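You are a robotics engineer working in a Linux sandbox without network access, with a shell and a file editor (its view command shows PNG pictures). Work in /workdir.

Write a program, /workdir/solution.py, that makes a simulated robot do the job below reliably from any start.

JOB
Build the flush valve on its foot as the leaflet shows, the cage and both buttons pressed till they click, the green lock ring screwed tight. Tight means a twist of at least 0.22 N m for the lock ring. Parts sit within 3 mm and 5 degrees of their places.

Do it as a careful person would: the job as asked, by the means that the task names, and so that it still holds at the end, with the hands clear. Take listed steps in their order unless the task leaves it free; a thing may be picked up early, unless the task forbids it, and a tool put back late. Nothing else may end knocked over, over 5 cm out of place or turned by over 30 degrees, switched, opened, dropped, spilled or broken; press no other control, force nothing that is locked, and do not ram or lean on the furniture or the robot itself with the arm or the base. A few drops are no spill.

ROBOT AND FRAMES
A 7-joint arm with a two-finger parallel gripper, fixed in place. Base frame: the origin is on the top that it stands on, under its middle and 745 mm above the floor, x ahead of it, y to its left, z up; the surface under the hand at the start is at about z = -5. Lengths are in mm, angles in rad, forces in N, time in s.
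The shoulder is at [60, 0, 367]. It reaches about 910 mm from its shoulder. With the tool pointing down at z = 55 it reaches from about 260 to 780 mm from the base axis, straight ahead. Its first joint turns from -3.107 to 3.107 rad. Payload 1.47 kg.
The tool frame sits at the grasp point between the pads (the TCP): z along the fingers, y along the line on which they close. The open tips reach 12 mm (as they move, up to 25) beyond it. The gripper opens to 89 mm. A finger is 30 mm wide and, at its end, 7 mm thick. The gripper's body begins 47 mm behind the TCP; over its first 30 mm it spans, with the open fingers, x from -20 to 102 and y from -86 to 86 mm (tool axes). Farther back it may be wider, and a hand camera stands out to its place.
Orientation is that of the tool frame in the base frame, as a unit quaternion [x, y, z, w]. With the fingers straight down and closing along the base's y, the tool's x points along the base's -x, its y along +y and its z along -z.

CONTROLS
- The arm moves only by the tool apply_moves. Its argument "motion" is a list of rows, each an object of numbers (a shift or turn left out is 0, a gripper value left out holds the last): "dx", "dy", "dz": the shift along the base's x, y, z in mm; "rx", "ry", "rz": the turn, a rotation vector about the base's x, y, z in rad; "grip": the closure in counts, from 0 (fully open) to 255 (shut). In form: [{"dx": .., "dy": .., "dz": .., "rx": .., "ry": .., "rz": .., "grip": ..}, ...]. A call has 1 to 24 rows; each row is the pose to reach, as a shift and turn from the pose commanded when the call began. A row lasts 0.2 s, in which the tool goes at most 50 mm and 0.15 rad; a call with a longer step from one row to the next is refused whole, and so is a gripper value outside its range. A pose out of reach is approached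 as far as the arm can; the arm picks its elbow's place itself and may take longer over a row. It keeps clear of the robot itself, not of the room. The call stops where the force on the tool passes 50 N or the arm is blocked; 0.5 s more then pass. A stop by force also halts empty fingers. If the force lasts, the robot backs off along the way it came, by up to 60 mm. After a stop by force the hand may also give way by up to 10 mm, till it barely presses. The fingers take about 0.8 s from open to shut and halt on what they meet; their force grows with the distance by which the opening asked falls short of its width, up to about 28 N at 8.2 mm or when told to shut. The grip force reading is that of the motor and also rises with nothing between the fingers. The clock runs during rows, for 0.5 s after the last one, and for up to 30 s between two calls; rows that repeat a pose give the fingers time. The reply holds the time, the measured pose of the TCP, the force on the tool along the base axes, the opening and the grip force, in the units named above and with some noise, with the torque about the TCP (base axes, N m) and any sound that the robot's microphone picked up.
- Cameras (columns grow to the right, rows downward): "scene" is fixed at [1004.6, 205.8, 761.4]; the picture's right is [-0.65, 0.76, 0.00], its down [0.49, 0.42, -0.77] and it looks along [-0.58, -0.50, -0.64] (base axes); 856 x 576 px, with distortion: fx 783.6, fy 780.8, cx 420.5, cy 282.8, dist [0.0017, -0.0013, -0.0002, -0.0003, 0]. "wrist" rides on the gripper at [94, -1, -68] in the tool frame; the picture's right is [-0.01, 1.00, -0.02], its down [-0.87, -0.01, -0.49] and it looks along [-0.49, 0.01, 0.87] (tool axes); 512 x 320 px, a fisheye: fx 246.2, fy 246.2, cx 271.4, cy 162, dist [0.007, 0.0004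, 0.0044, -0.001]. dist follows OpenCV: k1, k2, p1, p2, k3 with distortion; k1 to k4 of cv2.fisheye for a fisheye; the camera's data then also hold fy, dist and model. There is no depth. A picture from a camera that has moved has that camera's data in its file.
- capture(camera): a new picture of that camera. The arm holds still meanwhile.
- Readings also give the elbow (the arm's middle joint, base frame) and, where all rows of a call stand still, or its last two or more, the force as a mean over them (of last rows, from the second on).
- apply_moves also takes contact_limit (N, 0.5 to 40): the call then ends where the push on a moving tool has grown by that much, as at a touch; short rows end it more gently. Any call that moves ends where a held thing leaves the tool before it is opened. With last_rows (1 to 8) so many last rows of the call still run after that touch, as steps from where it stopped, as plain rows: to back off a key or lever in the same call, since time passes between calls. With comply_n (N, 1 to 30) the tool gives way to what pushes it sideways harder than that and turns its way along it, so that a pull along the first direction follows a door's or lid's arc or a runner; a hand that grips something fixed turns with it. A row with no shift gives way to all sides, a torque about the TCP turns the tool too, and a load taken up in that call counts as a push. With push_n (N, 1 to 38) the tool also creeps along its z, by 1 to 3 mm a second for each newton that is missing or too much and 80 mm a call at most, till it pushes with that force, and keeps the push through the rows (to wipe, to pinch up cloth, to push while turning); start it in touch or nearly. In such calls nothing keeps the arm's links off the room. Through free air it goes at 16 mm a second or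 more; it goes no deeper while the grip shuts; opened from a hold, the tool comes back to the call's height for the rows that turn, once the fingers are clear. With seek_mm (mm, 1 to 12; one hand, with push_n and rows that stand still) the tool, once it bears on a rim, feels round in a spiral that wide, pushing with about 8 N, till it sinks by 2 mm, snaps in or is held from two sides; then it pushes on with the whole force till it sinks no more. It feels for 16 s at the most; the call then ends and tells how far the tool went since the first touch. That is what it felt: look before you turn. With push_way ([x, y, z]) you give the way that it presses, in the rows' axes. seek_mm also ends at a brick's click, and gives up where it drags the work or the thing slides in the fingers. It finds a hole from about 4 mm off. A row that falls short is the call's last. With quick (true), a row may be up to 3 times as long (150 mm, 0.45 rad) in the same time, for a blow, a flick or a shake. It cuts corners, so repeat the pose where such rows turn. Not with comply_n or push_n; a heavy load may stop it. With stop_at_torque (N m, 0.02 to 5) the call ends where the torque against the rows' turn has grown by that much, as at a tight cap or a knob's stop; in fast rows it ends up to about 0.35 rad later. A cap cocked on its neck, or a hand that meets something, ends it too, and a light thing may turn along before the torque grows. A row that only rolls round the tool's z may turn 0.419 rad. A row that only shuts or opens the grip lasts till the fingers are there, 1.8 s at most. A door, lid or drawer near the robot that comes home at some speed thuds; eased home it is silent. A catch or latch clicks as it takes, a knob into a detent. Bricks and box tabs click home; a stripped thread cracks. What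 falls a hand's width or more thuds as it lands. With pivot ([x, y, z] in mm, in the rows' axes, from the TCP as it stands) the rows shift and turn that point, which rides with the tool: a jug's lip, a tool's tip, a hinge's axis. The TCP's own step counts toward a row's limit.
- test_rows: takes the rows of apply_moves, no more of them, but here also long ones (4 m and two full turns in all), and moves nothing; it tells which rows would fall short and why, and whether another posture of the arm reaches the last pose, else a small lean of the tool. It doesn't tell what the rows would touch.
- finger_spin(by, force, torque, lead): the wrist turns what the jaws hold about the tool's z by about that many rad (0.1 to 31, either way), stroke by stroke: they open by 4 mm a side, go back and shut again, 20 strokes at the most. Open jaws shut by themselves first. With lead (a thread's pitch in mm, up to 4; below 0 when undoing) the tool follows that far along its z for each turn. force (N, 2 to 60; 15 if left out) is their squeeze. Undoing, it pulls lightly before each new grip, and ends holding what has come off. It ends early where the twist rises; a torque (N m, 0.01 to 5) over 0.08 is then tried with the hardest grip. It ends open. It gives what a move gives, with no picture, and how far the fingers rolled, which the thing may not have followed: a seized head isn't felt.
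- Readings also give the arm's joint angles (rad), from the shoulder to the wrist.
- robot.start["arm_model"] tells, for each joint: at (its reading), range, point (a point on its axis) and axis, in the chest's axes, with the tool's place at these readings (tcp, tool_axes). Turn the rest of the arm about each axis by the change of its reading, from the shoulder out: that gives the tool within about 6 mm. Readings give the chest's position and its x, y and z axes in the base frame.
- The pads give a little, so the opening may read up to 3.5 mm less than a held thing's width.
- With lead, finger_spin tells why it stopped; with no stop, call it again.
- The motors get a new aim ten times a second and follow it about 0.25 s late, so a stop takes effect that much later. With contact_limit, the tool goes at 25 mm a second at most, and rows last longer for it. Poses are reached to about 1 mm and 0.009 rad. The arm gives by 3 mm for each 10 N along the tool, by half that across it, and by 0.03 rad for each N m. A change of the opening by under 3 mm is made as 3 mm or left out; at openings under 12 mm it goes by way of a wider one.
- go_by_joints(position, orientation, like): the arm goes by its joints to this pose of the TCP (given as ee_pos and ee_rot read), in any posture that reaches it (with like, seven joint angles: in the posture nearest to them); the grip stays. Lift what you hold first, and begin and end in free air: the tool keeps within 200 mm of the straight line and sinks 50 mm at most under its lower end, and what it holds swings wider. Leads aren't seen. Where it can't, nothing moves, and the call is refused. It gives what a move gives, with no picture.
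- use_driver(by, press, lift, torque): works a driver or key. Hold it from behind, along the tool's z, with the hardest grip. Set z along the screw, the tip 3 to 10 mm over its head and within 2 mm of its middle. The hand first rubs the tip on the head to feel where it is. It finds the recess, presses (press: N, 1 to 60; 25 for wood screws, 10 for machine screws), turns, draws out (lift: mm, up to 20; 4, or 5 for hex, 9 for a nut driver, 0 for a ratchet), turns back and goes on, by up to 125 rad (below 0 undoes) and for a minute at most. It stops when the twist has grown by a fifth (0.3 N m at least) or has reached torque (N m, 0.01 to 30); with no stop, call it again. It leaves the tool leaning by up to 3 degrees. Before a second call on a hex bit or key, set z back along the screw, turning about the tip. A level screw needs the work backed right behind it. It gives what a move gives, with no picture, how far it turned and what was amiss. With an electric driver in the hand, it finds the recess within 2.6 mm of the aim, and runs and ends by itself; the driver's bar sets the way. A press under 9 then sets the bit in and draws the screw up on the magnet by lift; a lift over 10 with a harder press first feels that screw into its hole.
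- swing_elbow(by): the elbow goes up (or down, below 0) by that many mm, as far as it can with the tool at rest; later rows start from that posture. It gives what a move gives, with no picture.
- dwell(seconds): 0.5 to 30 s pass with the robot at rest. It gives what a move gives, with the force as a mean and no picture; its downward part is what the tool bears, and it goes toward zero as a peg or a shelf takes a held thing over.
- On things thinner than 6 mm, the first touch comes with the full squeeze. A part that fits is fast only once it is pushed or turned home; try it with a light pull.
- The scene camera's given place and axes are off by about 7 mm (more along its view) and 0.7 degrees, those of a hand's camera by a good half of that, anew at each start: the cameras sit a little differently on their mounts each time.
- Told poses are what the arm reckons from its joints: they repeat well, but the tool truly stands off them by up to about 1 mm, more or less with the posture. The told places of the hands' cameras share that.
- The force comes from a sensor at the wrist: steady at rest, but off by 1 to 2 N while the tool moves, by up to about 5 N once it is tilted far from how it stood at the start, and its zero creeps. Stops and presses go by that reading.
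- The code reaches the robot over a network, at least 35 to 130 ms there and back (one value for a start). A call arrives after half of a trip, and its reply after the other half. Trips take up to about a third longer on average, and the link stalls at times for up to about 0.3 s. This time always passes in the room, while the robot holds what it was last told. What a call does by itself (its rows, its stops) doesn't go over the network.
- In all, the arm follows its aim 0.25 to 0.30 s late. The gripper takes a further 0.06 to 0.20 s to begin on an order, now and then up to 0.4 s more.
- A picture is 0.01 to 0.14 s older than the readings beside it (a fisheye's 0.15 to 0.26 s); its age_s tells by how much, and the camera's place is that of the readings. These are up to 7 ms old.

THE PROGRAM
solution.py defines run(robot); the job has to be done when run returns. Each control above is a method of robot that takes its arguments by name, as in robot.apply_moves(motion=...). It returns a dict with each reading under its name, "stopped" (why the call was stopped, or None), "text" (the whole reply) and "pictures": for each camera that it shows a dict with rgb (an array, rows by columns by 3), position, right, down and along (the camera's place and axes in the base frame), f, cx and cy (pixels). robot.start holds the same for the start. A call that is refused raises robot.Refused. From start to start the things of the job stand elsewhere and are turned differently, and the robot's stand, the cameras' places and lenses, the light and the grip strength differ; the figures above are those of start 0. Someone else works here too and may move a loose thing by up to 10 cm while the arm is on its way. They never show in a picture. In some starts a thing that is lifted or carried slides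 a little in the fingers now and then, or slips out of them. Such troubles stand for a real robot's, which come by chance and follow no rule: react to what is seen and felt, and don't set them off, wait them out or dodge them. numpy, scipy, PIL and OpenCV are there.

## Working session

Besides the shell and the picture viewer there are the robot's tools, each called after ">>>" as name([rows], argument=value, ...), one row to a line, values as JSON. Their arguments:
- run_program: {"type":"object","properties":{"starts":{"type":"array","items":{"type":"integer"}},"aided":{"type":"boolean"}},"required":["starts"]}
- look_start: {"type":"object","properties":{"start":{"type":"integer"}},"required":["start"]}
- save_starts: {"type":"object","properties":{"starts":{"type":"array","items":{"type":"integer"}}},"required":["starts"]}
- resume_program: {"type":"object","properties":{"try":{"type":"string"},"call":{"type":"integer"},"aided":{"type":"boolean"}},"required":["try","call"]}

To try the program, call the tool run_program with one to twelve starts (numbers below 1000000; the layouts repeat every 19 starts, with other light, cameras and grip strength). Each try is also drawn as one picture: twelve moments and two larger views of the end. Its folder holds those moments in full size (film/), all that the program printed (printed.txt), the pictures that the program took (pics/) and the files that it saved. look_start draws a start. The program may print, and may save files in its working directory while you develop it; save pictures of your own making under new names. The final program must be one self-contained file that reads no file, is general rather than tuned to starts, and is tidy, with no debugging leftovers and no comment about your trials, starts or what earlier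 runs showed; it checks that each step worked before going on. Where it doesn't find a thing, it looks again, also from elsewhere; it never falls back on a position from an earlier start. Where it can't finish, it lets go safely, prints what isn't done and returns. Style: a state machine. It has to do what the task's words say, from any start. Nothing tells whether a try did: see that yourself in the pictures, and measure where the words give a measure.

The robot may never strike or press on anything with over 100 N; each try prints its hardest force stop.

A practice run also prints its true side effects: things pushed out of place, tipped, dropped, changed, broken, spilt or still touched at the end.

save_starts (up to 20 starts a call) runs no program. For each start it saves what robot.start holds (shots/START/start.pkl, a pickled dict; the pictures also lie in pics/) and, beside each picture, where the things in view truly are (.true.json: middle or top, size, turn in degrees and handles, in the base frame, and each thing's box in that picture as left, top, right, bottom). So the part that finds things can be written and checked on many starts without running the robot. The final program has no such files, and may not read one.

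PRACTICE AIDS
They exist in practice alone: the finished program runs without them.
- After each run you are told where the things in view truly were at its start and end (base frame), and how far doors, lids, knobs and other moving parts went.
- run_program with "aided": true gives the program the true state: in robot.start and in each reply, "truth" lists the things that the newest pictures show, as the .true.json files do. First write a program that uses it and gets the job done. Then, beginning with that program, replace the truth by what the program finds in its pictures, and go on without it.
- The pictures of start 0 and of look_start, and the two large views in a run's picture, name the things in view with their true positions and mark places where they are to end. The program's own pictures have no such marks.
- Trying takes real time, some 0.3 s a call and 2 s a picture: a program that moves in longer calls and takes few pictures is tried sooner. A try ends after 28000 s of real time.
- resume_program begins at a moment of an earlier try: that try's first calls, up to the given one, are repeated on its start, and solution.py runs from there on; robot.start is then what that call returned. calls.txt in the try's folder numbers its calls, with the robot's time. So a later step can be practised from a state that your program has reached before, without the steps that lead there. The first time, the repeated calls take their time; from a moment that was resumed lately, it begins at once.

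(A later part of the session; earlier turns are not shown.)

View /workdir/runs/058_start205/film.png

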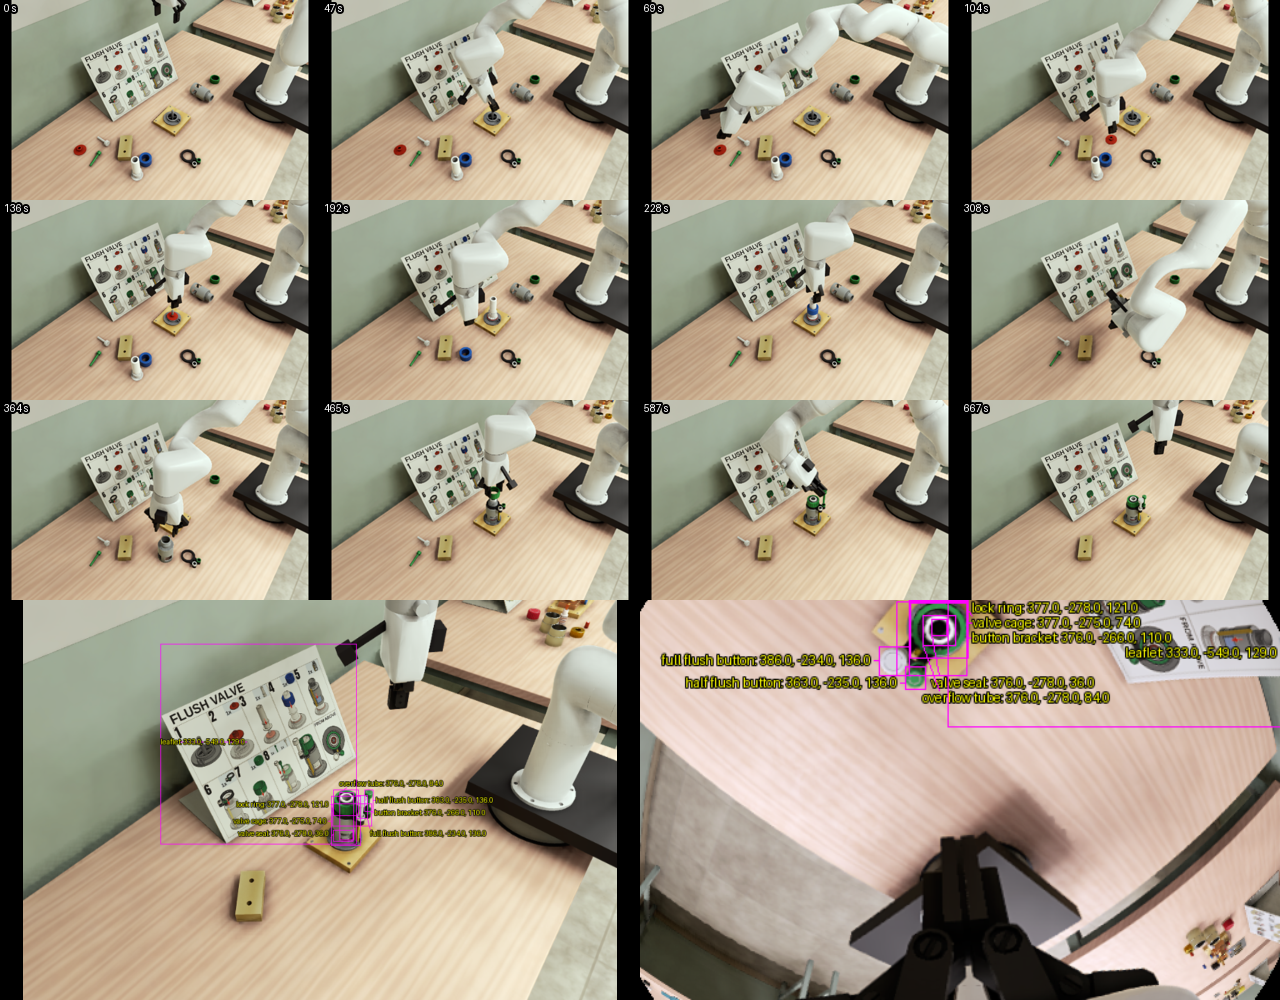

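```bash
cd /workdir; ls runs/058_start205; head -c 1500 runs/058_start205/calls.txt; echo; sed -n 900,1330p solution.py
```

```text
calls.txt
film
film.png
pics
printed.txt
solution.py
1 0.1 s capture
2 20.1 s apply_moves
3 23.1 s go_by_joints
4 25.4 s apply_moves
5 25.5 s capture
6 29.6 s apply_moves
7 29.8 s capture
8 32.5 s apply_moves
9 32.6 s capture
10 37.8 s apply_moves
11 39.9 s apply_moves
12 40.0 s capture
13 42.6 s apply_moves
14 42.7 s capture
15 46.8 s apply_moves
16 46.9 s capture
17 49.4 s apply_moves
18 49.6 s capture
19 52.9 s apply_moves
20 54.6 s apply_moves
21 58.5 s apply_moves
22 60.0 s apply_moves
23 62.7 s capture
24 68.9 s apply_moves
25 70.6 s apply_moves
26 70.7 s capture
27 72.8 s apply_moves
28 73.7 s apply_moves
29 77.8 s apply_moves
30 79.7 s apply_moves
31 79.8 s capture
32 81.2 s apply_moves
33 83.3 s apply_moves
34 87.2 s apply_moves
35 87.4 s capture
36 89.2 s apply_moves
37 93.0 s apply_moves
38 94.2 s apply_moves
39 96.1 s apply_moves
40 96.2 s capture
41 97.0 s capture
42 100.0 s apply_moves
43 101.3 s apply_moves
44 101.4 s capture
45 104.4 s apply_moves
46 105.3 s apply_moves
47 109.1 s apply_moves
48 111.0 s apply_moves
49 111.1 s capture
50 112.5 s apply_moves
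51 114.5 s apply_moves
52 117.0 s apply_moves
53 117.2 s capture
54 119.0 s apply_moves
55 121.3 s apply_moves
56 122.6 s apply_moves
57 131.6 s apply_moves
58 132.8 s apply_moves
59 133.9 s apply_moves
60 135.8 s apply_moves
61 135.9 s capture
62 136.2 s capture
63 142.9 s apply_moves
64 144.2 s apply_moves
65 144.4 s capture
66 146.3 s apply_moves
67 147.2 s apply_moves
68 151.1 s apply_moves
69 153.0 s apply_moves
70 153.1 s capture
71 155.0 s apply_moves
7
        likeness, frame = match(view, shape, frames, reach, self.masking(name))
        if likeness < 0.25:
            return 0.0, frame
        if name == "valve cage":
            frame = find_rib(view, frame, np.pi, others)
        frames = self.turned(name, frame, np.linspace(-0.12, 0.12, 7))
        likeness, frame = match(view, shape, frames, 8, self.masking(name))
        free, roll = not self.lies_flat(name, frame), 0.05 * (name in KEYED)
        turns = [0.1 * free, 0.1 * free, roll] if abs(frame[2, 2]) > 0.7 else [roll, 0.1 * free, 0.5]
        fit = Fit(shape, frame, [view], [15, 15, 5 * free, *turns],
                  rot(UP * heading(frame[:3, 2])), others)
        refine([fit], (6, 5) * free + (4, 3, 2, 2) if view.fisheye else (2, 2))
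        odds = 0.9 ** free * (1 - min(0.5, self.share_buried(name, fit.frame, view.doubt(frame))))
        return likeness * ramp(fit.support, 0.15, 0.85) ** 0.7 * odds, fit.frame

    def search(self, view, name, pixels):
        """The best place for the thing near any of these pixels, in any way that it may rest."""
        shape, rests, found = SHAPES[name], LOOKS[name].rests, []
        for pixel, rest in itertools.product(pixels, rests):
            middle = apply(rest, shape.middle)
            spot = view.on_level(pixel, self.table + middle[2])[0]
            frames = self.turned(name, shifted(rest, spot - middle), circle(19))
            likeness, frame = match(view, shape, frames, 0.7 * shape.span + 8, self.masking(name))
            misses = sum(other == name and norm(apply(frame, shape.middle) - point) < 25
                         for other, point in self.refuted)
            odds = 0.75 ** (misses * (view.doubt(frame) > 2)) * 0.88 ** (rest is not rests[0])
            found.append((likeness * odds, frame, odds))
        results = [(0.0, None)]
        for likeness, frame, odds in sorted(found, key=first, reverse=True)[:3]:
            score, frame = self.home_in(view, name, self.turned(name, frame, circle(36)), 12)
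            results.append((score * odds, frame))
            if (name in SEATS and likeness > max(0.35, 0.5 * max(results, key=first)[0])
                    and score < 0.85 and self.gap(apply(frame, shape.points)[None], 0, [name]) < 3):
                for rise in (7, 18, 30):
                    score, seen = self.home_in(view, name, self.propped(view, name, frame, rise), 12)
                    results.append((score * odds, seen))
        return max(results, key=first)

    def share_seen(self, view, name):
        """How much of the thing, at its known place, the picture should show."""
        points = apply(self.places[name], SHAPES[name].points)
        return view.shows(points, self.others(name)).mean()

    def find_leaflet(self, view):
        """Find the leaflet by the coloured patches of its drawings."""
        patches = apply(PAGE, [(0, y, z) for _, y, z in PRINT])
        paper = apply(PAGE, [(0, y, z) for y in (-200, -120, -40, 40, 120, 200)
                             for z in (10, 140, 295)])
        turns = np.array([rot(UP * angle) for angle in circle(180)])
        frames = []
        for (colour, _, _), patch in zip(PRINT, patches):
            mask = (view.colours[colour] > 0.5).astype(np.uint8)
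            _, _, stats, centres = cv2.connectedComponentsWithStats(mask)
            for centre in centres[np.argsort(-stats[:, 4])[1:16]]:
                spot = view.on_level(centre, self.table + patch[2])[0]
                frames += [pose(spot - turn @ patch, turn) for turn in turns]
        if not frames:
            return False
        frames = np.array(frames)

        def sample(colour, points):
            world = np.einsum("nij,pj->npi", frames[:, :3, :3], points) + frames[:, None, :3, 3]
            image = cv2.GaussianBlur(view.colours[colour], (0, 0), 2)
            return cv2.remap(image, view.project(world).astype(np.float32), None,
                             cv2.INTER_LINEAR).mean(1)

        score = np.mean([sample(p[0], patch[None]) for p, patch in zip(PRINT, patches)], axis=0)
        score *= np.sqrt(sample("white", paper))
        fit = Fit(SHAPES["leaflet"], frames[score.argmax()], [view], [9, 9, 0.3, 0, 0, 0.1])
        refine([fit], (6, 4, 3, 2))
        if score.max() > 0.33 and fit.support > 0.25:
            self.put("leaflet", shifted(fit.frame, UP * (self.table - fit.frame[2, 3])), 8)
        return "leaflet" in self.places

    def track(self, view, names, target=None):
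        """Check the known ones of these things against the picture, the target most closely."""
        for name in [name for name in names if name in self.places]:
            frame = self.places[name]
            doubt, share = view.doubt(frame), self.share_seen(view, name)
            too_far = doubt > 2.8 and (view.fisheye or not self.lies_flat(name, frame))
            if too_far or share < (0.1 if name == target else 0.45):
                continue
            best = self.home_in(view, name, [frame], 6 + 1.5 * max(doubt, self.doubt[name]))
            if name == target or (best[0] < 0.5 and share > 0.75):
                score, seen = self.search(view, name, [view.project(apply(frame, SHAPES[name].middle))])
                best = max(best, (score - 0.03, seen), key=first)
            score, seen = best
            if score < 0.25:
                if share > 0.5 + score:
                    self.refute(name)
            elif doubt < self.doubt[name] + 0.5 or apart(seen, frame)[0] > 2 * doubt:
                self.note(view, name, seen)

    def discover(self, view, names):
        """Look for those of these things whose place is unknown, the plainest first."""
        missing = [name for name in names if name not in self.places]
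        for needed in (0.65, 0.45):
            for name in list(missing):
                pixels = blobs(view, LOOKS[name], self.table + 15, self.masking(name))
                score, frame = self.search(view, name, pixels)
                if score < 0.4 or (view.fisheye and view.doubt(frame) > 4.5):
                    missing.remove(name)
                elif score > needed:
                    missing.remove(name)
                    self.note(view, name, frame)

    def seat(self, name):
        """Where the part belongs."""
        if name in SOCKETS:
            rise = SEATS[name].home - SEATS["button bracket"].home
            return self.places["button bracket"] @ pose([*SOCKETS[name], rise])
        return shifted(self.places["foot"], SEATS[name].home * UP)

    def over_seat(self, name, frame):
        return upright(frame) and norm((frame - self.seat(name))[:2, 3]) < 15

    def height_over_seat(self, view, name, needed):
        """How far above its seat the picture shows the part; None if it is not there."""
        shape, seat = SHAPES[name], self.seat(name)
        frames = [shifted(seat, rise * UP) for rise in np.arange(0, SEATS[name].travel, 3)]
        likeness, frame = match(view, shape, frames, 1)
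        slack = [0.3, 0.3, 5, 0, 0, 0.05 * (name in KEYED)]
        fits = [Fit(shape, start, [view], slack, others=self.others(name))
                for start in (seat, shifted(seat, (frame - seat)[2, 3] * UP))]
        refine(fits)
        fit = max(fits, key=lambda fit: fit.support)
        return (fit.frame - seat)[2, 3] if min(likeness, 1.3 * fit.support) > needed else None

    def align(self, view):
        """Correct the fixed camera, and the rough places seen by it, from those known well."""
        middles = {name: apply(self.places[name], SHAPES[name].middle)
                   for name in self.pixels if name in self.places}
        sure = [name for name in middles if self.doubt[name] < 3]

        def misses(error):
            camera = view.told @ twist(error)
            seen = [view.project(middles[name], camera) - self.pixels[name] for name in sure]
            return np.r_[np.ravel(seen), error / (1.4 * Mount.PLAY)]

        view.mount.error = least_squares(misses, view.mount.error, loss="soft_l1", x_scale="jac").x
        for name in set(middles) - set(sure):
            spot = view.on_level(self.pixels[name], middles[name][2])[0]
            self.put(name, shifted(self.places[name], spot - middles[name]), 8)
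        self.find_leaflet(view)

    def centre_foot(self, views):
        """Make the foot's place and the mount of these views agree roughly."""
        shape, mount = SHAPES["foot"], views[0].mount
        frames = self.turned("foot", self.places["foot"], (-0.05, 0, 0.05))
        middle = apply(self.places["foot"], shape.middle)
        pixels = [view.project(apply(match(view, shape, frames, 40)[1], shape.middle)) for view in views]

        def misses(guess):
            spot, error = middle + [*guess[6:], 0], twist(guess[:6])
            seen = [view.project(spot, view.told @ error) for view in views]
            return np.r_[np.subtract(seen, pixels).ravel() / 2, guess[:6] / Mount.PLAY]

        guess = least_squares(misses, np.r_[mount.error, 0, 0], loss="soft_l1", x_scale="jac").x
        mount.error = guess[:6]
        self.put("foot", shifted(self.places["foot"], [*guess[6:], 0]), 2.5)

    def fit_foot(self, views, rise):
        """Fit the foot and the mount of these views; rise is the slack in the table's height."""
        mount, results = views[0].mount, []
        before = mount.error
        for angle in circle(4):
            mount.error = before
            fit = Fit(SHAPES["foot"], self.places["foot"] @ spin(angle), views,
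                      [9, 9, rise, 0, 0, 0.2], others=self.others("foot"))
            refine([fit], (7, 5, 4, 3, 2, 2), mount)
            notch = Fit(NOTCH, fit.frame, views, np.zeros(6), others=[(fit.shape, fit.frame)])
            refine([notch], (2,))
            results.append((fit.support + 0.2 * notch.support, fit.frame, mount.error))
        support, frame, mount.error = max(results, key=first)
        self.set_table(frame[2, 3])
        self.put("foot", frame, 0.5)
        return support

    def set_table(self, height):
        for name, frame in self.places.items():
            self.places[name] = shifted(frame, (height - self.table) * UP)
        self.table = height


# --------------------------------------------------------------------- arm

class Trouble(Exception):
    """A step did not go as it should."""


class Arm:
    """The robot's controls, in frames and millimetres."""

    def __init__(self, robot):
        self.robot, self.kinematics = robot, Kinematics(robot.start)
        self.mounts = {"scene": Mount(), "wrist": Mount()}
        self.clicks = 0         # catches heard to snap, less those heard to pop open
        self.wary = False       # after a collision, all moves are slow and end at a touch
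        self.read(robot.start)
        self.aim = self.tool

    def read(self, reply):
        self.tool = pose(reply["ee_pos"], Rotation.from_quat(reply["ee_rot"]).as_matrix())
        self.joints, self.opening = np.array(reply["joint angles"]), reply["opening"]
        self.force, self.torque = np.array(reply["ft_force"]), np.array(reply["ft_torque"])
        self.stopped = reply["stopped"] or ""
        sounds = " ".join(re.findall("heard:.*", reply["text"]))
        self.clicks = max(0, self.clicks + len(re.findall("snap|click", sounds)) - sounds.count("pop"))

    def call(self, control, **arguments):
        try:
            self.read(getattr(self.robot, control)(**arguments))
        except self.robot.Refused as refusal:
            raise Trouble(f"{control} was refused: {refusal}") from refusal
        self.aim = self.tool
        if "left the tool" in self.stopped:
            raise Trouble("the part slipped out of the fingers")

    def move(self, steps, **options):
        rows = [dict(zip(("dx", "dy", "dz", "rx", "ry", "rz"), step.tolist())) for step in steps]
        self.call("apply_moves", motion=rows, **options)

    def run_rows(self, frames, **options):
        """Rows count from the commanded pose, which is kept track of in aim."""
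        self.move([np.r_[(frame - self.aim)[:3, 3], rotvec(frame[:3, :3] @ self.aim[:3, :3].T)]
                   for frame in frames], **options)
        if not self.stopped and apart(self.tool, frames[-1])[0] < 3:
            self.aim = between(frames[-1], self.tool, 0.3)

    def view(self, camera):
        picture = self.robot.capture(camera=camera)["pictures"][camera]
        if camera == "wrist":
            hiders = [(hand_shape(self.opening), self.tool)]
        else:
            hiders = self.kinematics.silhouette(self.joints)
        return View(picture, self.mounts[camera], hiders + [(PEDESTAL, np.eye(4))])

    def paced(self, frames, pace):
        """Frames along this way, at most pace mm apart, that start and end gently."""
        frames = [self.aim, *frames]
        lengths = [max(np.divide(apart(a, b), (pace, 0.11))) for a, b in zip(frames, frames[1:])]
        marks = np.r_[0, np.cumsum(lengths)] + 1e-6 * np.arange(len(frames))
        count = int(marks[-1]) + (3 if pace * marks[-1] > 8 else 1)
        speeds = np.minimum(np.minimum(np.arange(count), np.arange(count)[::-1]) + 1, 3)
        places = np.interp(marks[-1] * speeds.cumsum() / speeds.sum(), marks, range(len(frames)))
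        legs = np.minimum(places.astype(int), len(frames) - 2)
        return [between(frames[i], frames[i + 1], place - i) for i, place in zip(legs, places)]

    def follow(self, frames, pace=40):
        """Go through free air along these frames."""
        way = self.paced(frames, pace) + [frames[-1]]
        for start in range(0, len(way), 20):
            rows = way[start:start + 20]
            self.run_rows(rows, **({"contact_limit": 15} if self.wary else {}))
            self.wary |= bool(self.stopped)
            if not self.stopped and 2.5 < apart(self.tool, rows[-1])[0] < 15:
                self.run_rows(self.paced(rows[-1:], 10))
            distance, angle = apart(self.tool, rows[-1])
            if self.stopped or distance > 6 or angle > 0.035:
                raise Trouble(self.stopped or "the arm fell short")

    def feel(self, frame, limit, pace=4):
        """Go straight toward frame until something is touched; tells whether it was."""
        for _ in range(8):
            way = self.paced([frame], pace)
            self.run_rows(way[:24], contact_limit=limit)
            if self.stopped or len(way) <= 24:
                break
        return bool(self.stopped)

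    def seek(self, force):
        """Feel for the hole under a part that is in touch, push the part in and ease off."""
        self.call("apply_moves", motion=[{}] * 3, push_n=force, push_way=[0, 0, -1], seek_mm=4)
        if not self.stopped and self.force[2] > 3:
            self.call("apply_moves", motion=[{}] * 8, push_n=2, push_way=[0, 0, -1])

    def press(self, clicks):
        """Press down, harder and harder, until there are that many clicks; then ease off.
        The arm yields outward under a load, so each step also steers it back."""
        start, total = self.tool[:3, 3], np.zeros(3)
        way = -UP - 0.38 * level(heading(start - SHOULDER))
        for _ in range(16):
            if self.clicks >= clicks or self.force[2] > 41 or start[2] - self.tool[2, 3] > 12:
                break
            astray = (self.tool[:3, 3] - start - 0.15 * self.force) * (1, 1, 0)
            step = min(2.8, 0.3 * (45 - self.force[2])) * way - 0.6 * astray
            self.move([step, step])
            if self.stopped:
                return
            total += step
        back = (self.tool[:3, 3] - start) * UP - total
        self.move([share * back for share in (0.3, 0.6, 1, 1)])

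    def repose(self, tool):
        """Go to a tool frame in the posture that the planner reckons with."""
        self.call("go_by_joints", position=tool[:3, 3].tolist(),
                  orientation=Rotation.from_matrix(tool[:3, :3]).as_quat().tolist(),
                  like=self.kinematics.inverse(tool)[0][0].tolist())

    def grip(self, opening):
        counts = np.interp(opening, [0, 8, 18.7, 36.9, 54, 71.8, WIDE], [255, 230, 200, 150, 100, 50, 0])
        aim = self.aim
        self.call("apply_moves", motion=[{"grip": round(counts)}])
        self.aim = self.tool if self.stopped else aim


# ---------------------------------------------------------------- planning

# How a part is held: where on its axis, its width there, and how far the pads reach below that.
HOLDS_STANDING = {
    "valve seal": (10, 17.8, 6.2), "overflow tube": (91, 28, 13), "float": (21, 48, 7),
    "valve cage": (96, 37, 14), "button bracket": (4.5, 54, 3.4), "lock ring": (18, 49, 7),
    "full flush button": (58, 21.8, 7), "half flush button": (58, 15.6, 7)}
HOLDS_LYING = {
    "valve cage": [(60, 58, 16), (99, 37, 10)], "overflow tube": [(70, 28, 12)],
    "float": [(26, 48, 16)], "lock ring": [(23.5, 49, 16)],
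    "full flush button": [(57.6, 21.8, 10.5)], "half flush button": [(57.7, 15.6, 7.8)]}
HOLDS_UPTURNED = {"valve seal": (1.3, 48, 9), "button bracket": (4, 54, 6)}
HOVER = 20
FETCH_COST = 9
TOO_DEAR = 60

# A grasp serves to "mount" a part, to "stand" it up, to "turn" it over, or only to "fetch" it
# to a handier spot.
Grasp = namedtuple("Grasp", "tool width opening use cost place")


def pointing(across, lean):
    """Tool axes that close along across and lean about it."""
    along = rot(across * lean) @ unit(across * across[2] - UP)
    return np.c_[np.cross(across, along), across, along]


def pinch(point, across, lean, width, drop):
    """The tool frame that holds point with the pads' lowest corner drop mm below it."""
    axes, sine, cosine = pointing(across, lean), abs(np.sin(lean)), np.cos(lean)
    aside = max(0, 15 - drop / (sine + cosine)) * ramp(sine, 0, 0.3)
    depth = (drop - (15 - aside) * sine) / cosine
    return pose(point - axes @ [-np.sign(axes[2, 0]) * aside, 0, tip_length(width) - depth], axes)


def standing_grasps(name, place, play):
    height, width, drop = HOLDS_STANDING[name]
    turns, leans = circle(24), np.arange(-4, 5) * 0.2
    if name in KEYED:
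        turns = turns[abs(np.cos(turns)) < (0.55 if name == "button bracket" else 0.75)]
    for turn, lean in itertools.product(turns, leans):
        tool = pinch(height * UP, level(turn), lean, width, drop)
        use = "mount" if abs(lean) <= (0 if name in KEYED else 0.45) else "fetch"
        rib_hidden = name == "valve cage" and tool[0, 0] < 0
        yield Grasp(place @ tool, width, width + play, use, 4 * abs(lean) + 5 * rib_hidden, place)
    if name == "button bracket":
        for turn, lean in itertools.product(circle(2), leans):
            tool = pinch(np.array([44, 0, 16]), level(turn), lean, 16.4, 6.5)
            yield Grasp(place @ tool, 16.4, 16.4 + play, "fetch", 3 + abs(lean), place)


def lying_grasps(name, place, play):
    axis = place[:3, 2]
    side, floor = unit(np.cross(UP, axis)), apply(place, SHAPES[name].points)[:, 2].min() + 0.7
    for flip, lean, roll, (rank, (height, width, drop)) in itertools.product(
            (1, -1), np.arange(-7, 8) * 0.125, np.arange(-3, 4) * 0.2, enumerate(HOLDS_LYING[name])):
        point, opening = apply(place, height * UP), width + play
        drop = min(drop, (point[2] - floor - (opening / 2 + 7) * abs(np.sin(roll))) / np.cos(roll))
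        if drop > 3:
            tool = pinch(point, flip * rot(axis * roll) @ side, flip * lean, width, drop)
            cost = 1.5 * rank + 4 * abs(roll) + max(0, 7 - drop)
            if lean > 0.2:
                use = "mount" if name in SOCKETS else "stand"
                yield Grasp(tool, width, opening, use, cost + 3 * abs(lean - 0.65), place)
            yield Grasp(tool, width, opening, "fetch", cost + abs(lean), place)


def stem_grasps(place, play):
    """Rough grasps of a lying button by its stem. Fingers that meet it askew turn it square."""
    middle, side = apply(place, 32 * UP), unit(np.cross(UP, place[:3, 2]))
    for flip, lean, skew in itertools.product((1, -1), np.arange(-4, 5) * 0.22, np.arange(-3, 4) * 0.26):
        tool = pinch(middle, flip * rot(UP * skew) @ side, lean, 8, middle[2] - place[2, 3] + 3)
        yield Grasp(tool, 8, 8 + play + 24 * abs(skew), "fetch", 1 + 6 * skew ** 2 + abs(lean),
                    pose(middle) @ spin(skew) @ pose(-middle) @ place)


def endwise_grasps(name, place, play):
    """Rough grasps from end to end, for a part whose sides cannot be got at."""
    shape, index = SHAPES[name], 0 if name == "button bracket" else 2
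    middle, width = apply(place, shape.middle), (shape.high - shape.low)[index]
    drop = min(12, middle[2] - apply(place, shape.points)[:, 2].min() - 1)
    if width + play < WIDE and abs(place[2, index]) < 0.6:
        for turn, lean, aside in itertools.product(circle(2), np.arange(-4, 5) * 0.22, (0, -8, 8)):
            tool = pinch(middle, level(heading(place[:3, index]) + turn), lean, width, drop)
            tool = shifted(tool, aside * level(heading(tool[:3, 0])))
            if abs(apply(inv(tool), middle)[0]) < 12:
                yield Grasp(tool, width, width + play, "fetch", 1 + abs(lean) + abs(aside) / 8, place)


def upturned_grasps(name, place, play):
    height, width, drop = HOLDS_UPTURNED[name]
    for turn, lean in itertools.product(circle(2 if name in KEYED else 24), np.arange(-12, 13) * 0.1):
        across = place[:3, :3] @ level(np.pi / 2 + turn)
        tool = pinch(apply(place, height * UP), across, lean, width, drop)
        if abs(lean) > 0.3 and abs(across[2]) < 0.15:
            yield Grasp(tool, width, width + play, "turn", 0, place)
        yield Grasp(tool, width, width + play, "fetch", abs(lean) + 3 * abs(across[2]), place)


def grasps(name, place):
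    """All ways to take hold of a part that rests at place, with ample and with little play."""
    for play, cost in ((18, 0), (8, 2.5)):
        if upright(place):
            ways = standing_grasps(name, place, play)
        elif name in HOLDS_UPTURNED:
            ways = upturned_grasps(name, place, play)
        else:
            ways = lying_grasps(name, place, play)
        by_stem = stem_grasps(place, play) if name in SOCKETS and not upright(place) else []
        for grasp in (*ways, *by_stem, *endwise_grasps(name, place, play)):
            yield grasp._replace(cost=grasp.cost + cost)


def laid(name, grasp):
    """How the part is to meet the table, with its middle over the origin. One that is turned
    over is set on its edge, a little past the point of balance."""
    shape, axes, axis = SHAPES[name], grasp.place[:3, :3], grasp.place[:3, 2]
    if grasp.use == "turn":
        target = rot(1.85 * unit(np.cross(grasp.tool[:3, 2], -UP))) @ -UP
    else:
        rests = [STANDING] if grasp.use == "stand" else LOOKS[name].rests
        rise = min((rest[2, 2] for rest in rests), key=lambda rise: abs(rise - axis[2]))
        target = np.sqrt(1 - min(1, rise ** 2)) * level(heading(axis)) + rise * UP
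    axes = turn_onto(axis, target) @ axes
    return pose(-axes @ shape.middle * (1, 1, 0) - (shape.points @ axes[2]).min() * UP, axes)
```

```bash
cd /workdir && sed -n 1330,1900p solution.py
```

```text
    return pose(-axes @ shape.middle * (1, 1, 0) - (shape.points @ axes[2]).min() * UP, axes)


def backed_off(tools, share=1.0):
    """The tool frames from which these are approached."""
    return pose(15 * UP) @ tools @ pose(-55 * share * UP)


def aloft(angle, lean=0.0):
    """A tool frame high above everything, in that direction from the shoulder."""
    return pose(SHOULDER + (340 + 250 * lean) * level(angle), pointing(level(angle - np.pi / 2), lean))


class Planner:
    """Chooses grasps, places and ways that the arm reaches without touching anything."""

    def __init__(self, arm, world):
        self.arm, self.world, self.kinematics = arm, world, arm.kinematics
        self.failures = []
        self.set_downs = Counter()

    def gaps(self, tools, joints, opening, left_out=(), load=None, floor=0.0):
        """The least clearance of the arm, the hand and its load (points in the tool frame)."""
        fingers, rest = hand_balls(round(opening))
        if load is not None:
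            fingers = np.r_[fingers, np.c_[load, np.zeros(len(load))]]
        hand = np.r_[fingers, rest]
        fore, upper = self.kinematics.balls(joints)
        centres = hand[:, :3] @ tools[:, :3, :3].transpose(0, 2, 1) + tools[:, None, :3, 3]
        body = centres[:, len(fingers):, None]
        folded = np.minimum((norm(body - upper[:, None], axis=3).min(2) - rest[:, 3]).min(1) - 60,
                            norm(body[:, -2] - fore, axis=2).min(1) - 80)
        centres, radii = np.hstack([centres, fore]), np.r_[hand[:, 3], [62] * fore.shape[1]]
        heights = centres[..., 2] - radii - self.world.table
        low = heights[:, :len(fingers)].min(1) - floor
        return np.min([self.world.gap(centres, radii, left_out), folded,
                       (PEDESTAL.distance(np.eye(4), centres) - radii).min(1),
                       heights[:, len(fingers):].min(1) + 4, np.where(low < -0.3, 4 * low, 60)], 0)

    def prices(self, stages, opening, left_out=(), origin=None):
        """The cost of each of several moves, given as stages of tool frames."""
        joints, strain, least = None, 0, 60
        for tools in stages:
            joints, reached = self.kinematics.inverse(tools, joints)
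            strain = np.maximum(strain, self.kinematics.strain(joints) + 100 * ~reached)
            least = np.minimum(least, self.gaps(tools, joints, opening, left_out))
        cost = strain + 4 * ramp(-least, -14, 0) ** 2 + 5 * np.maximum(-least, 0)
        for failed in self.failures:
            cost += 8 * ((norm(stages[0][:, :3, 3] - failed[:3, 3], axis=1) < 20)
                         & (norm(stages[0][:, :3, :3] - failed[:3, :3], axis=(1, 2)) < 0.45))
        origin = self.arm.tool if origin is None else origin
        turned = norm(stages[-1][:, :3, :3] - origin[:3, :3], axis=(1, 2))
        travel = abs(joints - self.kinematics.inverse(origin)[0]).sum(1)
        return cost + 0.15 * travel + ramp(turned, 0.1, 0.25)

    def cheapest(self, tools, opening):
        """The handiest of these tool frames, or None."""
        cost = self.prices([np.array(tools)], opening)
        return tools[cost.argmin()] if cost.min() < 12 else None

    def goal(self, name, grasp, grip, origin):
        """The cost and the frame of the best place for a part that sits at grip in the tool."""
        if grasp.use == "mount":
            places = [self.world.seat(name) @ spin(a) for a in circle(1 if name in KEYED else 24)]
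            extra, rise = 0, SEATS[name].travel + HOVER
        else:
            spots, costs = self.world.free_spots(name, origin[:3, 3])
            places = [pose(spot) @ spin(a) @ laid(name, grasp) for spot in spots for a in circle(12)]
            extra, rise = np.repeat(costs, 12), 45
        tools = np.array(places) @ inv(grip)
        cost = extra + self.prices([tools, pose(rise / 2 * UP) @ tools, pose(rise * UP) @ tools,
                                    backed_off(tools)], grasp.width + 10, [name], origin)
        return cost.min(), places[cost.argmin()]

    def priced(self, name, options):
        """The grasps with the cost of getting at them added, the cheapest first."""
        result = []
        for opening in {grasp.opening for grasp in options}:
            group = [grasp for grasp in options if grasp.opening == opening]
            tools = np.array([grasp.tool for grasp in group])
            costs = self.prices([tools, backed_off(tools, 0.4), backed_off(tools)], opening, [name])
            for grasp, cost in zip(group, costs):
                shape, place = SHAPES[name], grasp.place
                if cost < TOO_DEAR and name in KEYED:
                    balls = hand_balls(round(grasp.width))[0]
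                    depth = balls[:, 3] - shape.distance(place, apply(grasp.tool, balls[:, :3]))
                    cost += 4 * max(0, depth.max() - 0.6)
                if not upright(place) and grasp.use != "fetch":
                    sight = unit(apply(place, shape.middle) - apply(grasp.tool, EYE))
                    cost += 2 * ramp(abs(sight @ place[:3, 2]), 0.85, 0.95)
                result.append(grasp._replace(cost=grasp.cost + cost))
        return sorted(result, key=lambda grasp: grasp.cost)

    def grasp(self, name):
        """The best grasp for bringing this part a step nearer to its seat."""
        def onward(grasp):
            grip = inv(grasp.tool) @ grasp.place
            key = grasp.use, *grip[:3, 2].round(2), *(grip[:3, 0] * (name in KEYED)).round(1)
            if key not in known and len(known) < 40:
                known[key] = self.goal(name, grasp, grip, grasp.tool)[0]
            return known.get(key, TOO_DEAR)

        options = sorted(grasps(name, self.world.places[name]), key=lambda grasp: grasp.cost)
        direct = [grasp for grasp in options if grasp.use != "fetch"]
        best, lowest, extra, known = None, TOO_DEAR, 0, {}
        for group in (direct, [grasp for grasp in options if grasp.use == "fetch"]):
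            for grasp in self.priced(name, [grasp for grasp in group if grasp.cost + extra < lowest]):
                if grasp.cost + extra + 1.5 < lowest and grasp.cost + extra + onward(grasp) < lowest:
                    best, lowest = grasp, grasp.cost + extra + onward(grasp)
            if lowest < FETCH_COST or group is not direct:
                break
            known.clear()
            extra = (FETCH_COST * (1 + min(2, self.set_downs[name, "fetch"]))
                     + min([15, *map(onward, direct[:6])]))
        if best is None:
            raise Trouble(f"no way to take the {name}")
        return best

    def way(self, goal, load=None):
        """Tool frames of a clear way to goal, no higher than it has to be."""
        arm, kinematics = self.arm, self.kinematics
        (last,), (reached,) = kinematics.inverse(goal)
        if not reached:
            raise Trouble("a pose is out of reach")
        ends, best = (arm.tool, goal), (-np.inf, None)
        routes = [[shifted(end, max(0, height - end[2, 3]) * UP) for end in ends]
                  for height in (0, 110, 160, 210, 260, 320, 400)]
        routes.append([aloft(heading(end[:3, 3] - SHOULDER)) for end in ends])
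        for route in routes:
            stops = [arm.joints, *kinematics.inverse(route, [arm.joints, last])[0], last]
            joints = np.concatenate([np.linspace(a, b, 2 + int(abs(b - a).max() / 0.025))
                                     for a, b in zip(stops, stops[1:])])
            tools = kinematics.forward(joints)[0]
            gaps = self.gaps(tools, joints, arm.opening, load=load, floor=32)
            travel = np.r_[0, np.cumsum(abs(np.diff(joints, axis=0)).max(1))]
            needed = np.minimum(gaps[0] - 2 + 40 * travel, gaps[-1] - 2 + 40 * (travel[-1] - travel))
            spare = (gaps - np.minimum(needed, 15)).min()
            if spare > best[0]:
                best = spare, [*tools[1:-1], goal]
            if spare >= 0:
                break
        if min(best[0], gaps[-1]) < -13:
            raise Trouble("no clear way")
        return best[1]


# ------------------------------------------------------------------- the job

PATIENCE = 15
TWIST = 0.35


class Job:
    """The state machine: each state is a method that returns the next one."""

    def __init__(self, robot):
        self.arm, self.world = Arm(robot), World()
        self.planner = Planner(self.arm, self.world)
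        self.to_do = list(SEATS)
        self.troubles = Counter()
        self.calibrated = False
        self.grasp = None       # how the part is taken
        self.grip = None        # the held part's frame in the tool
        self.goal = None        # where the held part is going
        self.fumbles = 0        # troubles since it was taken
        self.at_seat = False    # whether it was over its seat when it was last in the fingers

    def run(self):
        state = self.find_foot
        while state:
            try:
                state = state()
            except (Trouble, ArithmeticError, LookupError, ValueError, cv2.error) as trouble:
                print(f"{state.__name__}: {trouble}")
                self.troubles[len(self.to_do)] += 1
                if state == self.withdraw:
                    break
                state = self.recover if self.troubles[len(self.to_do)] < PATIENCE else self.withdraw
        print("Not done: " + ", ".join(self.to_do) if self.to_do else "The flush valve is built.")

    # ---- helpers

    @property
    def part(self):
        return self.to_do[0]

    @property
    def loose(self):
        """The things whose places have to be watched."""
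        return [name for name in LOOKS
                if name in self.to_do or name == "button stand" or not self.calibrated]

    @property
    def short(self):
        """How far the held part is above its goal."""
        return (self.arm.tool @ self.grip - self.goal)[2, 3]

    @property
    def clicks_due(self):
        """How many catches have to be shut when the present part is home."""
        return sum(name not in self.to_do[1:] for name in CLICKING)

    @property
    def clicked(self):
        return self.part in CLICKING and self.arm.clicks >= self.clicks_due

    def travel(self, tool):
        if self.grip is None:
            self.arm.follow(self.planner.way(tool))
        else:
            load = apply(self.grip, SHAPES[self.part].points[::3])
            self.arm.follow(self.planner.way(tool, load), 25)

    def overlook(self):
        world = self.world
        world.overview = self.arm.view("scene")
        if "leaflet" not in world.places:
            world.find_leaflet(world.overview)
        world.track(world.overview, self.loose)
        world.discover(world.overview, self.loose)

    def look_down(self):
        world, view = self.world, self.arm.view("wrist")
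        world.track(view, self.loose, self.part)
        if self.at_seat and self.part not in world.places:
            height = world.height_over_seat(view, self.part, 0.5)
            if height is not None:
                world.put(self.part, shifted(world.seat(self.part), height * UP), 1)
        world.discover(view, self.loose)

    def viewpoint(self, point, distance, leans=(0, 0.4, -0.4), turns=circle(12)):
        """A handy tool frame from which the wrist camera sees that point, or None."""
        tools = [pose(point, pointing(level(turn), lean)) @ pose([-25, 0, -distance])
                 for turn in turns for lean in leans]
        return self.planner.cheapest(tools, self.arm.opening)

    def lookout(self, turn, lean=0.0):
        """A tool frame high above everything, turned that far aside from the foot."""
        foot = self.world.places.get("foot")
        ahead = 0 if foot is None else heading(foot[:3, 3] - SHOULDER)
        return aloft(np.clip(ahead + turn, -1.9, 1.6), lean)

    def look_around(self, *names):
        """Look with both cameras from several places, until these things are found."""
        world = self.world
        tools = [self.lookout(*at) for at in itertools.product((0.9, 0, -0.9), (0, 0.7))]
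        if self.calibrated and names[0] not in world.places:
            middle = world.seat(names[0])[:3, 3]
            tools[1:1] = [self.viewpoint(middle, 150, turns=side + np.array([-0.5, 0, 0.5]))
                          for side in circle(3)]
        for tool in tools:
            if tool is not None and not world.places.keys() >= set(names):
                with contextlib.suppress(Trouble):
                    self.travel(tool)
                self.overlook()
                self.look_down()
        if names[0] not in world.places:
            world.refuted.clear()
            self.troubles[len(self.to_do)] += 3
            raise Trouble(f"the {names[0]} is nowhere to be seen")

    def check_hold(self):
        opening, width = self.arm.opening, self.grasp.width
        fits = opening < width + 8 and (opening > width - 7 or self.part in SOFT)
        if opening < 3 or not (fits or self.grasp.use == "fetch"):
            raise Trouble(f"the {self.part} is not in the fingers as planned")

    def straddle(self, height, turn=0.0):
        """Set the open fingers upright around the ring, their tips that high over its seat."""
        arm, width = self.arm, self.grasp.width
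        arm.grip(width + 10)
        tool = pose(apply(self.goal, (height + tip_length(width)) * UP),
                    pointing(level(heading(arm.tool[:3, 1]) + turn), 0))
        above = shifted(tool, (max(0, (arm.tool - tool)[2, 3]) + 4) * UP)
        arm.follow([shifted(arm.tool, 4 * UP), above @ spin(turn / 2), above, tool], 10)

    def let_go(self):
        """Open the fingers a little and back off, as far as the arm can."""
        arm = self.arm
        if self.grip is not None:
            self.at_seat, self.grip = self.world.over_seat(self.part, arm.tool @ self.grip), None
        if arm.opening > 3:
            arm.grip(max(arm.opening, self.grasp.width if self.grasp else 0) + 10)
        if arm.tool[2, 3] < 330:
            arm.run_rows(arm.paced([backed_off(arm.tool, 0), backed_off(arm.tool)], 20))

    # ---- states

    def find_foot(self):
        """Rise clear of everything, take up the arm's plain posture and find the foot."""
        arm = self.arm
        self.overlook()
        arm.follow([shifted(arm.tool, max(0, 390 - arm.tool[2, 3]) * UP)])
        arm.repose(shifted(self.lookout(0), 25 * UP))
        self.look_around("foot", "leaflet")
        return self.calibrate

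    def calibrate(self):
        """Measure the foot, the table's height and both cameras' mounts."""
        arm, world, views = self.arm, self.world, []
        world.doubt = dict.fromkeys(world.places, 20)
        outward = heading(world.places["foot"][:3, 3] - SHOULDER) - np.pi / 2
        for distance, turn, lean in ((190, 0, 0), (105, -1.7, 0), (105, -0.8, 0.4), (105, 1.7, 0),
                                     (105, 0.8, 0.4), (105, 0, -0.35), (85, 0, 0)):
            tool = self.viewpoint(apply(world.places["foot"], 30 * UP), distance, [lean],
                                  outward + turn + np.array([-0.3, 0, 0.3]))
            if tool is not None:
                self.travel(tool)
                views.append(arm.view("wrist"))
                world.centre_foot(views)
                world.align(world.overview)
        if len(views) < 3 or world.fit_foot(views, 4) < 0.4:
            world.refute("foot")
            arm.mounts = {camera: Mount() for camera in arm.mounts}
            raise Trouble("the foot is not where it seemed to be")
        tool = pose(apply(world.places["foot"], (PIN_TOP + tip_length(0)) * UP),
                    pointing(level(outward), 0))
        self.travel(shifted(tool, 20 * UP))
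        arm.grip(0)
        if not arm.feel(shifted(tool, -8 * UP), 3, 1.5):
            raise Trouble("the foot's pin is not where it seemed to be")
        world.set_table(world.table + arm.tool[2, 3] - tool[2, 3])
        arm.follow([shifted(tool, 40 * UP)])
        world.fit_foot(views, 0)
        self.calibrated = True
        for view in views:
            world.track(view, self.loose)
        world.align(world.overview)
        return self.locate

    def locate(self):
        self.grasp = None
        self.overlook()
        self.look_around(self.part)
        return self.inspect if self.troubles[len(self.to_do)] > 1 else self.approach

    def inspect(self):
        """After repeated trouble, see the part and its neighbours from yet another side."""
        middle = apply(self.world.places[self.part], SHAPES[self.part].middle)
        tool = self.viewpoint(middle, 130, (0, 0.4, -0.4, 0.8, -0.8),
                              2.4 * self.troubles[len(self.to_do)] + np.array([-0.7, 0, 0.7]))
        if tool is not None:
            self.travel(tool)
            self.look_down()
            self.look_around(self.part)
        return self.approach

    def approach(self):
        """Hover over the part until a close look confirms the planned grasp."""
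        arm, world = self.arm, self.world
        self.grasp = self.planner.grasp(self.part)
        for _ in range(4):
            self.travel(backed_off(self.grasp.tool))
            arm.grip(self.grasp.opening)
            self.look_down()
            if self.part not in world.places:
                raise Trouble(f"the {self.part} is no longer there")
            self.grasp = self.planner.grasp(self.part)
            distance, angle = apart(arm.tool, backed_off(self.grasp.tool))
            if distance < 12 and angle < 0.2 and world.doubt[self.part] < 2:
                return self.pick
        raise Trouble(f"the {self.part} cannot be made out")

    def pick(self):
        arm, world, grasp = self.arm, self.world, self.grasp
        arm.follow([backed_off(grasp.tool)])
        arm.grip(grasp.opening)
        if arm.feel(backed_off(grasp.tool, 0), 6) or arm.feel(grasp.tool, 6):
            if apart(arm.tool, grasp.tool)[0] > 3:
                raise Trouble("the fingers met something")
            arm.follow([shifted(arm.tool, 0.7 * UP)])
        likeness, _ = match(arm.view("wrist"), SHAPES[self.part], [world.places[self.part]], 3)
        if likeness < 0.3 and self.troubles[len(self.to_do)] < 3:
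            raise Trouble(f"the {self.part} has moved")
        arm.grip(grasp.width - 18 if self.part in SOFT else 0)
        del world.places[self.part]
        self.check_hold()
        self.grip, self.fumbles = inv(arm.tool) @ grasp.place, 0
        if world.over_seat(self.part, grasp.place):
            self.goal = world.seat(self.part)
            return self.insert
        arm.follow([backed_off(grasp.tool, 0), backed_off(grasp.tool)], 20)
        return self.carry

    def carry(self):
        """Bring the part over its goal, and see there how it sits in the fingers."""
        arm, mounting = self.arm, self.grasp.use == "mount"
        rise = (SEATS[self.part].travel + HOVER if mounting else 45) * UP
        for _ in range(3):
            self.check_hold()
            cost, self.goal = self.planner.goal(self.part, self.grasp, self.grip, arm.tool)
            if cost > TOO_DEAR:
                raise Trouble(f"the {self.part} cannot be placed as it is held")
            self.travel(shifted(self.goal @ inv(self.grip), rise))
            narrowed = min(1, arm.opening / self.grasp.width) if self.part in SOFT else 1
            squash = inv(self.grip) @ np.diag([1, narrowed, 1, 1]) @ self.grip
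            fit = find_in_hand(arm.view("wrist"), self.part, arm.tool, arm.tool @ self.grip @ squash,
                               0.03 if self.fumbles else 0.25)
            if fit.support > 0.3:
                self.grip = inv(arm.tool) @ fit.frame @ inv(squash)
            elif mounting:
                raise Trouble(f"the {self.part} cannot be made out in the fingers")
            distance, angle = apart(arm.tool, shifted(self.goal @ inv(self.grip), rise))
            if distance < 10 and angle < 0.15:
                arm.follow([shifted(self.goal @ inv(self.grip), rise - 8 * UP)])
                return self.insert if mounting else self.set_down
        raise Trouble(f"the {self.part} keeps sliding")

    def set_down(self):
        arm = self.arm
        arm.feel(shifted(self.goal @ inv(self.grip), -10 * UP), 3, 3)
        if self.grasp.use != "turn":
            self.world.put(self.part, self.goal, 4)
        self.let_go()
        self.look_down()
        self.planner.set_downs[self.part, self.grasp.use] += 1
        if self.planner.set_downs[self.part, self.grasp.use] > 4:
            raise Trouble(f"the {self.part} does not stay as it is put")
        return self.locate

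    def insert(self):
        """Lower the part to its seat, feeling for the way past each rim that it meets."""
        arm, seat = self.arm, SEATS[self.part]
        turns = [0.04, -0.04, 0.09, -0.09, 0] if self.part in KEYED else []
        slack, stuck_at = seat.slack, np.inf
        for _ in range(16):
            before = self.short
            arm.feel(shifted(arm.aim, -(before + 5) * UP), 5, 3)
            if self.short < slack or self.clicked:
                break
            if self.short < before - 2:
                continue
            if turns and self.short < 15:
                lifted = shifted(arm.tool, 1.5 * UP)
                turned = shifted(self.goal @ spin(turns.pop(0)) @ inv(self.grip),
                                 (self.short + 1.5) * UP)
                arm.run_rows([lifted, between(lifted, turned, 0.5), turned, turned])
                if abs(arm.torque[2]) > 0.25:   # it does not turn, so it has found its keyway
                    arm.run_rows([lifted, lifted])
                    slack = self.short
            elif self.short < stuck_at - 1:
                stuck_at = self.short
                arm.seek(seat.push)
            else:
                break
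        self.check_hold()
        if not (self.clicked or -3.3 < self.short < slack + 1.5):
            raise Trouble(f"the {self.part} does not go in")
        if self.part in SOCKETS and not self.clicked:
            return self.touch_button
        return {"valve cage": self.press, "lock ring": self.take_ring}.get(self.part, self.verify)

    def touch_button(self):
        """Leave the button standing in its socket and set the shut finger tips on its head."""
        arm = self.arm
        self.let_go()
        self.world.put(self.part, shifted(self.goal, 2 * UP), 1)
        top = self.world.seat(self.part) @ pose((64 + tip_length(0)) * UP)
        tools = [pose(top[:3, 3], pointing(level(heading(top[:3, 1]) + half + turn), 0))
                 for half in circle(2) for turn in (0, -0.5, 0.5)]
        tool = tools[self.planner.prices([np.array(tools)], 0, [self.part]).argmin()]
        arm.grip(0)
        self.travel(shifted(tool, 22 * UP))
        if not arm.feel(shifted(tool, -4 * UP), 3, 3):
            raise Trouble(f"the {self.part} does not stand in its socket")
        return self.press

    def press(self):
        self.arm.press(self.clicks_due)
        if not self.clicked:
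            raise Trouble(f"the {self.part} does not click")
        return self.verify

    def take_ring(self):
        """Take the ring afresh, from straight above and high enough to clear the sockets."""
        height = np.clip(self.short, 0, 6) + 14
        self.at_seat, self.grip = True, None
        self.straddle(height)
        return self.screw

    def screw(self):
        arm = self.arm
        for _ in range(4):
            arm.call("finger_spin", by=31, force=20, torque=TWIST, lead=2)
            if arm.clicks < self.clicks_due:
                return self.press_cage_again
            if "torque asked" in arm.stopped:
                return self.verify
            if arm.stopped:
                break
        raise Trouble("the lock ring has not come tight")

    def press_cage_again(self):
        """The cage was heard to pop out: press it home by the ring and the bracket."""
        arm = self.arm
        height = (arm.tool - self.goal)[2, 3] - tip_length(self.grasp.width)
        askew = heading(self.world.places["foot"][:3, 1]) - heading(arm.tool[:3, 1])
        self.straddle(2, arm.joints[6] + wrap(2 * (askew - arm.joints[6])) / 2)
        arm.grip(0)
        arm.feel(shifted(arm.tool, -10 * UP), 3, 3)
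        arm.press(self.clicks_due)
        self.straddle(np.clip(height, 14, 20))
        if arm.clicks < self.clicks_due:
            raise Trouble("the valve cage does not click again")
        return self.screw

    def verify(self):
        """Let go and see that the part sits on its seat."""
        arm, world = self.arm, self.world
        self.let_go()
        height = world.height_over_seat(arm.view("wrist"), self.part, 0.25)
        if not (self.clicked if self.part in CLICKING else height is not None and abs(height) < 3):
            raise Trouble(f"the {self.part} is not on its seat")
        arm.clicks = min(arm.clicks, self.clicks_due)
        world.put(self.part, self.goal, 0.5)
        self.at_seat = False
        if self.to_do.pop(0) == "lock ring":
            return self.gauge_sockets
        return self.locate if self.to_do else self.withdraw

    def gauge_sockets(self):
        """The bracket turns a little as the ring is tightened: see where it has ended."""
        world, name, views = self.world, "button bracket", []
        place = world.places[name]
        for side in (-1, 1):
            turns = heading(place[:3, 1]) + np.pi + side * np.array([0.3, 0.7, 1.1, 1.5])
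            tool = self.viewpoint(apply(place, (30, 0, 20)), 80, turns=turns)
            if tool is not None:
                self.travel(tool)
                views.append(self.arm.view("wrist"))
        fit = Fit(SHAPES[name], place, views, [0.5, 0.5, 0.1, 0, 0, 0.05], others=world.others(name))
        refine([fit])
        if fit.support > 0.25:
            world.put(name, fit.frame, 0.5)
        return self.locate

    def recover(self):
        """Try again with a held part, then put it back; with none, look for it anew."""
        arm, world = self.arm, self.world
        arm.call("dwell", seconds=1.5)
        if self.grip is None:
            if self.grasp:
                self.planner.failures.append(self.grasp.tool)
        elif arm.opening > 3:
            self.fumbles += 1
            if self.fumbles > 1:
                self.grasp = self.grasp._replace(use="fetch")
            if self.fumbles < 4:
                part, seat = arm.tool @ self.grip, world.seat(self.part)
                rise = SEATS[self.part].travel + HOVER - (part - seat)[2, 3]
                rise = rise if world.over_seat(self.part, part) else 15
                arm.follow([shifted(arm.tool, rise * UP)], 8)
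                return self.carry
            arm.feel(shifted(arm.tool, (world.table - arm.tool[2, 3]) * UP), 3)
        self.let_go()
        self.look_down()
        return self.locate if self.calibrated else self.find_foot

    def withdraw(self):
        """Put down whatever is held and take the hand away from the work."""
        arm = self.arm
        if self.grip is not None and arm.opening > 3:
            arm.feel(shifted(arm.tool, (self.world.table - arm.tool[2, 3]) * UP), 3)
        if self.to_do:
            self.let_go()
        self.travel(self.lookout(0))


def run(robot):
    Job(robot).run()
```

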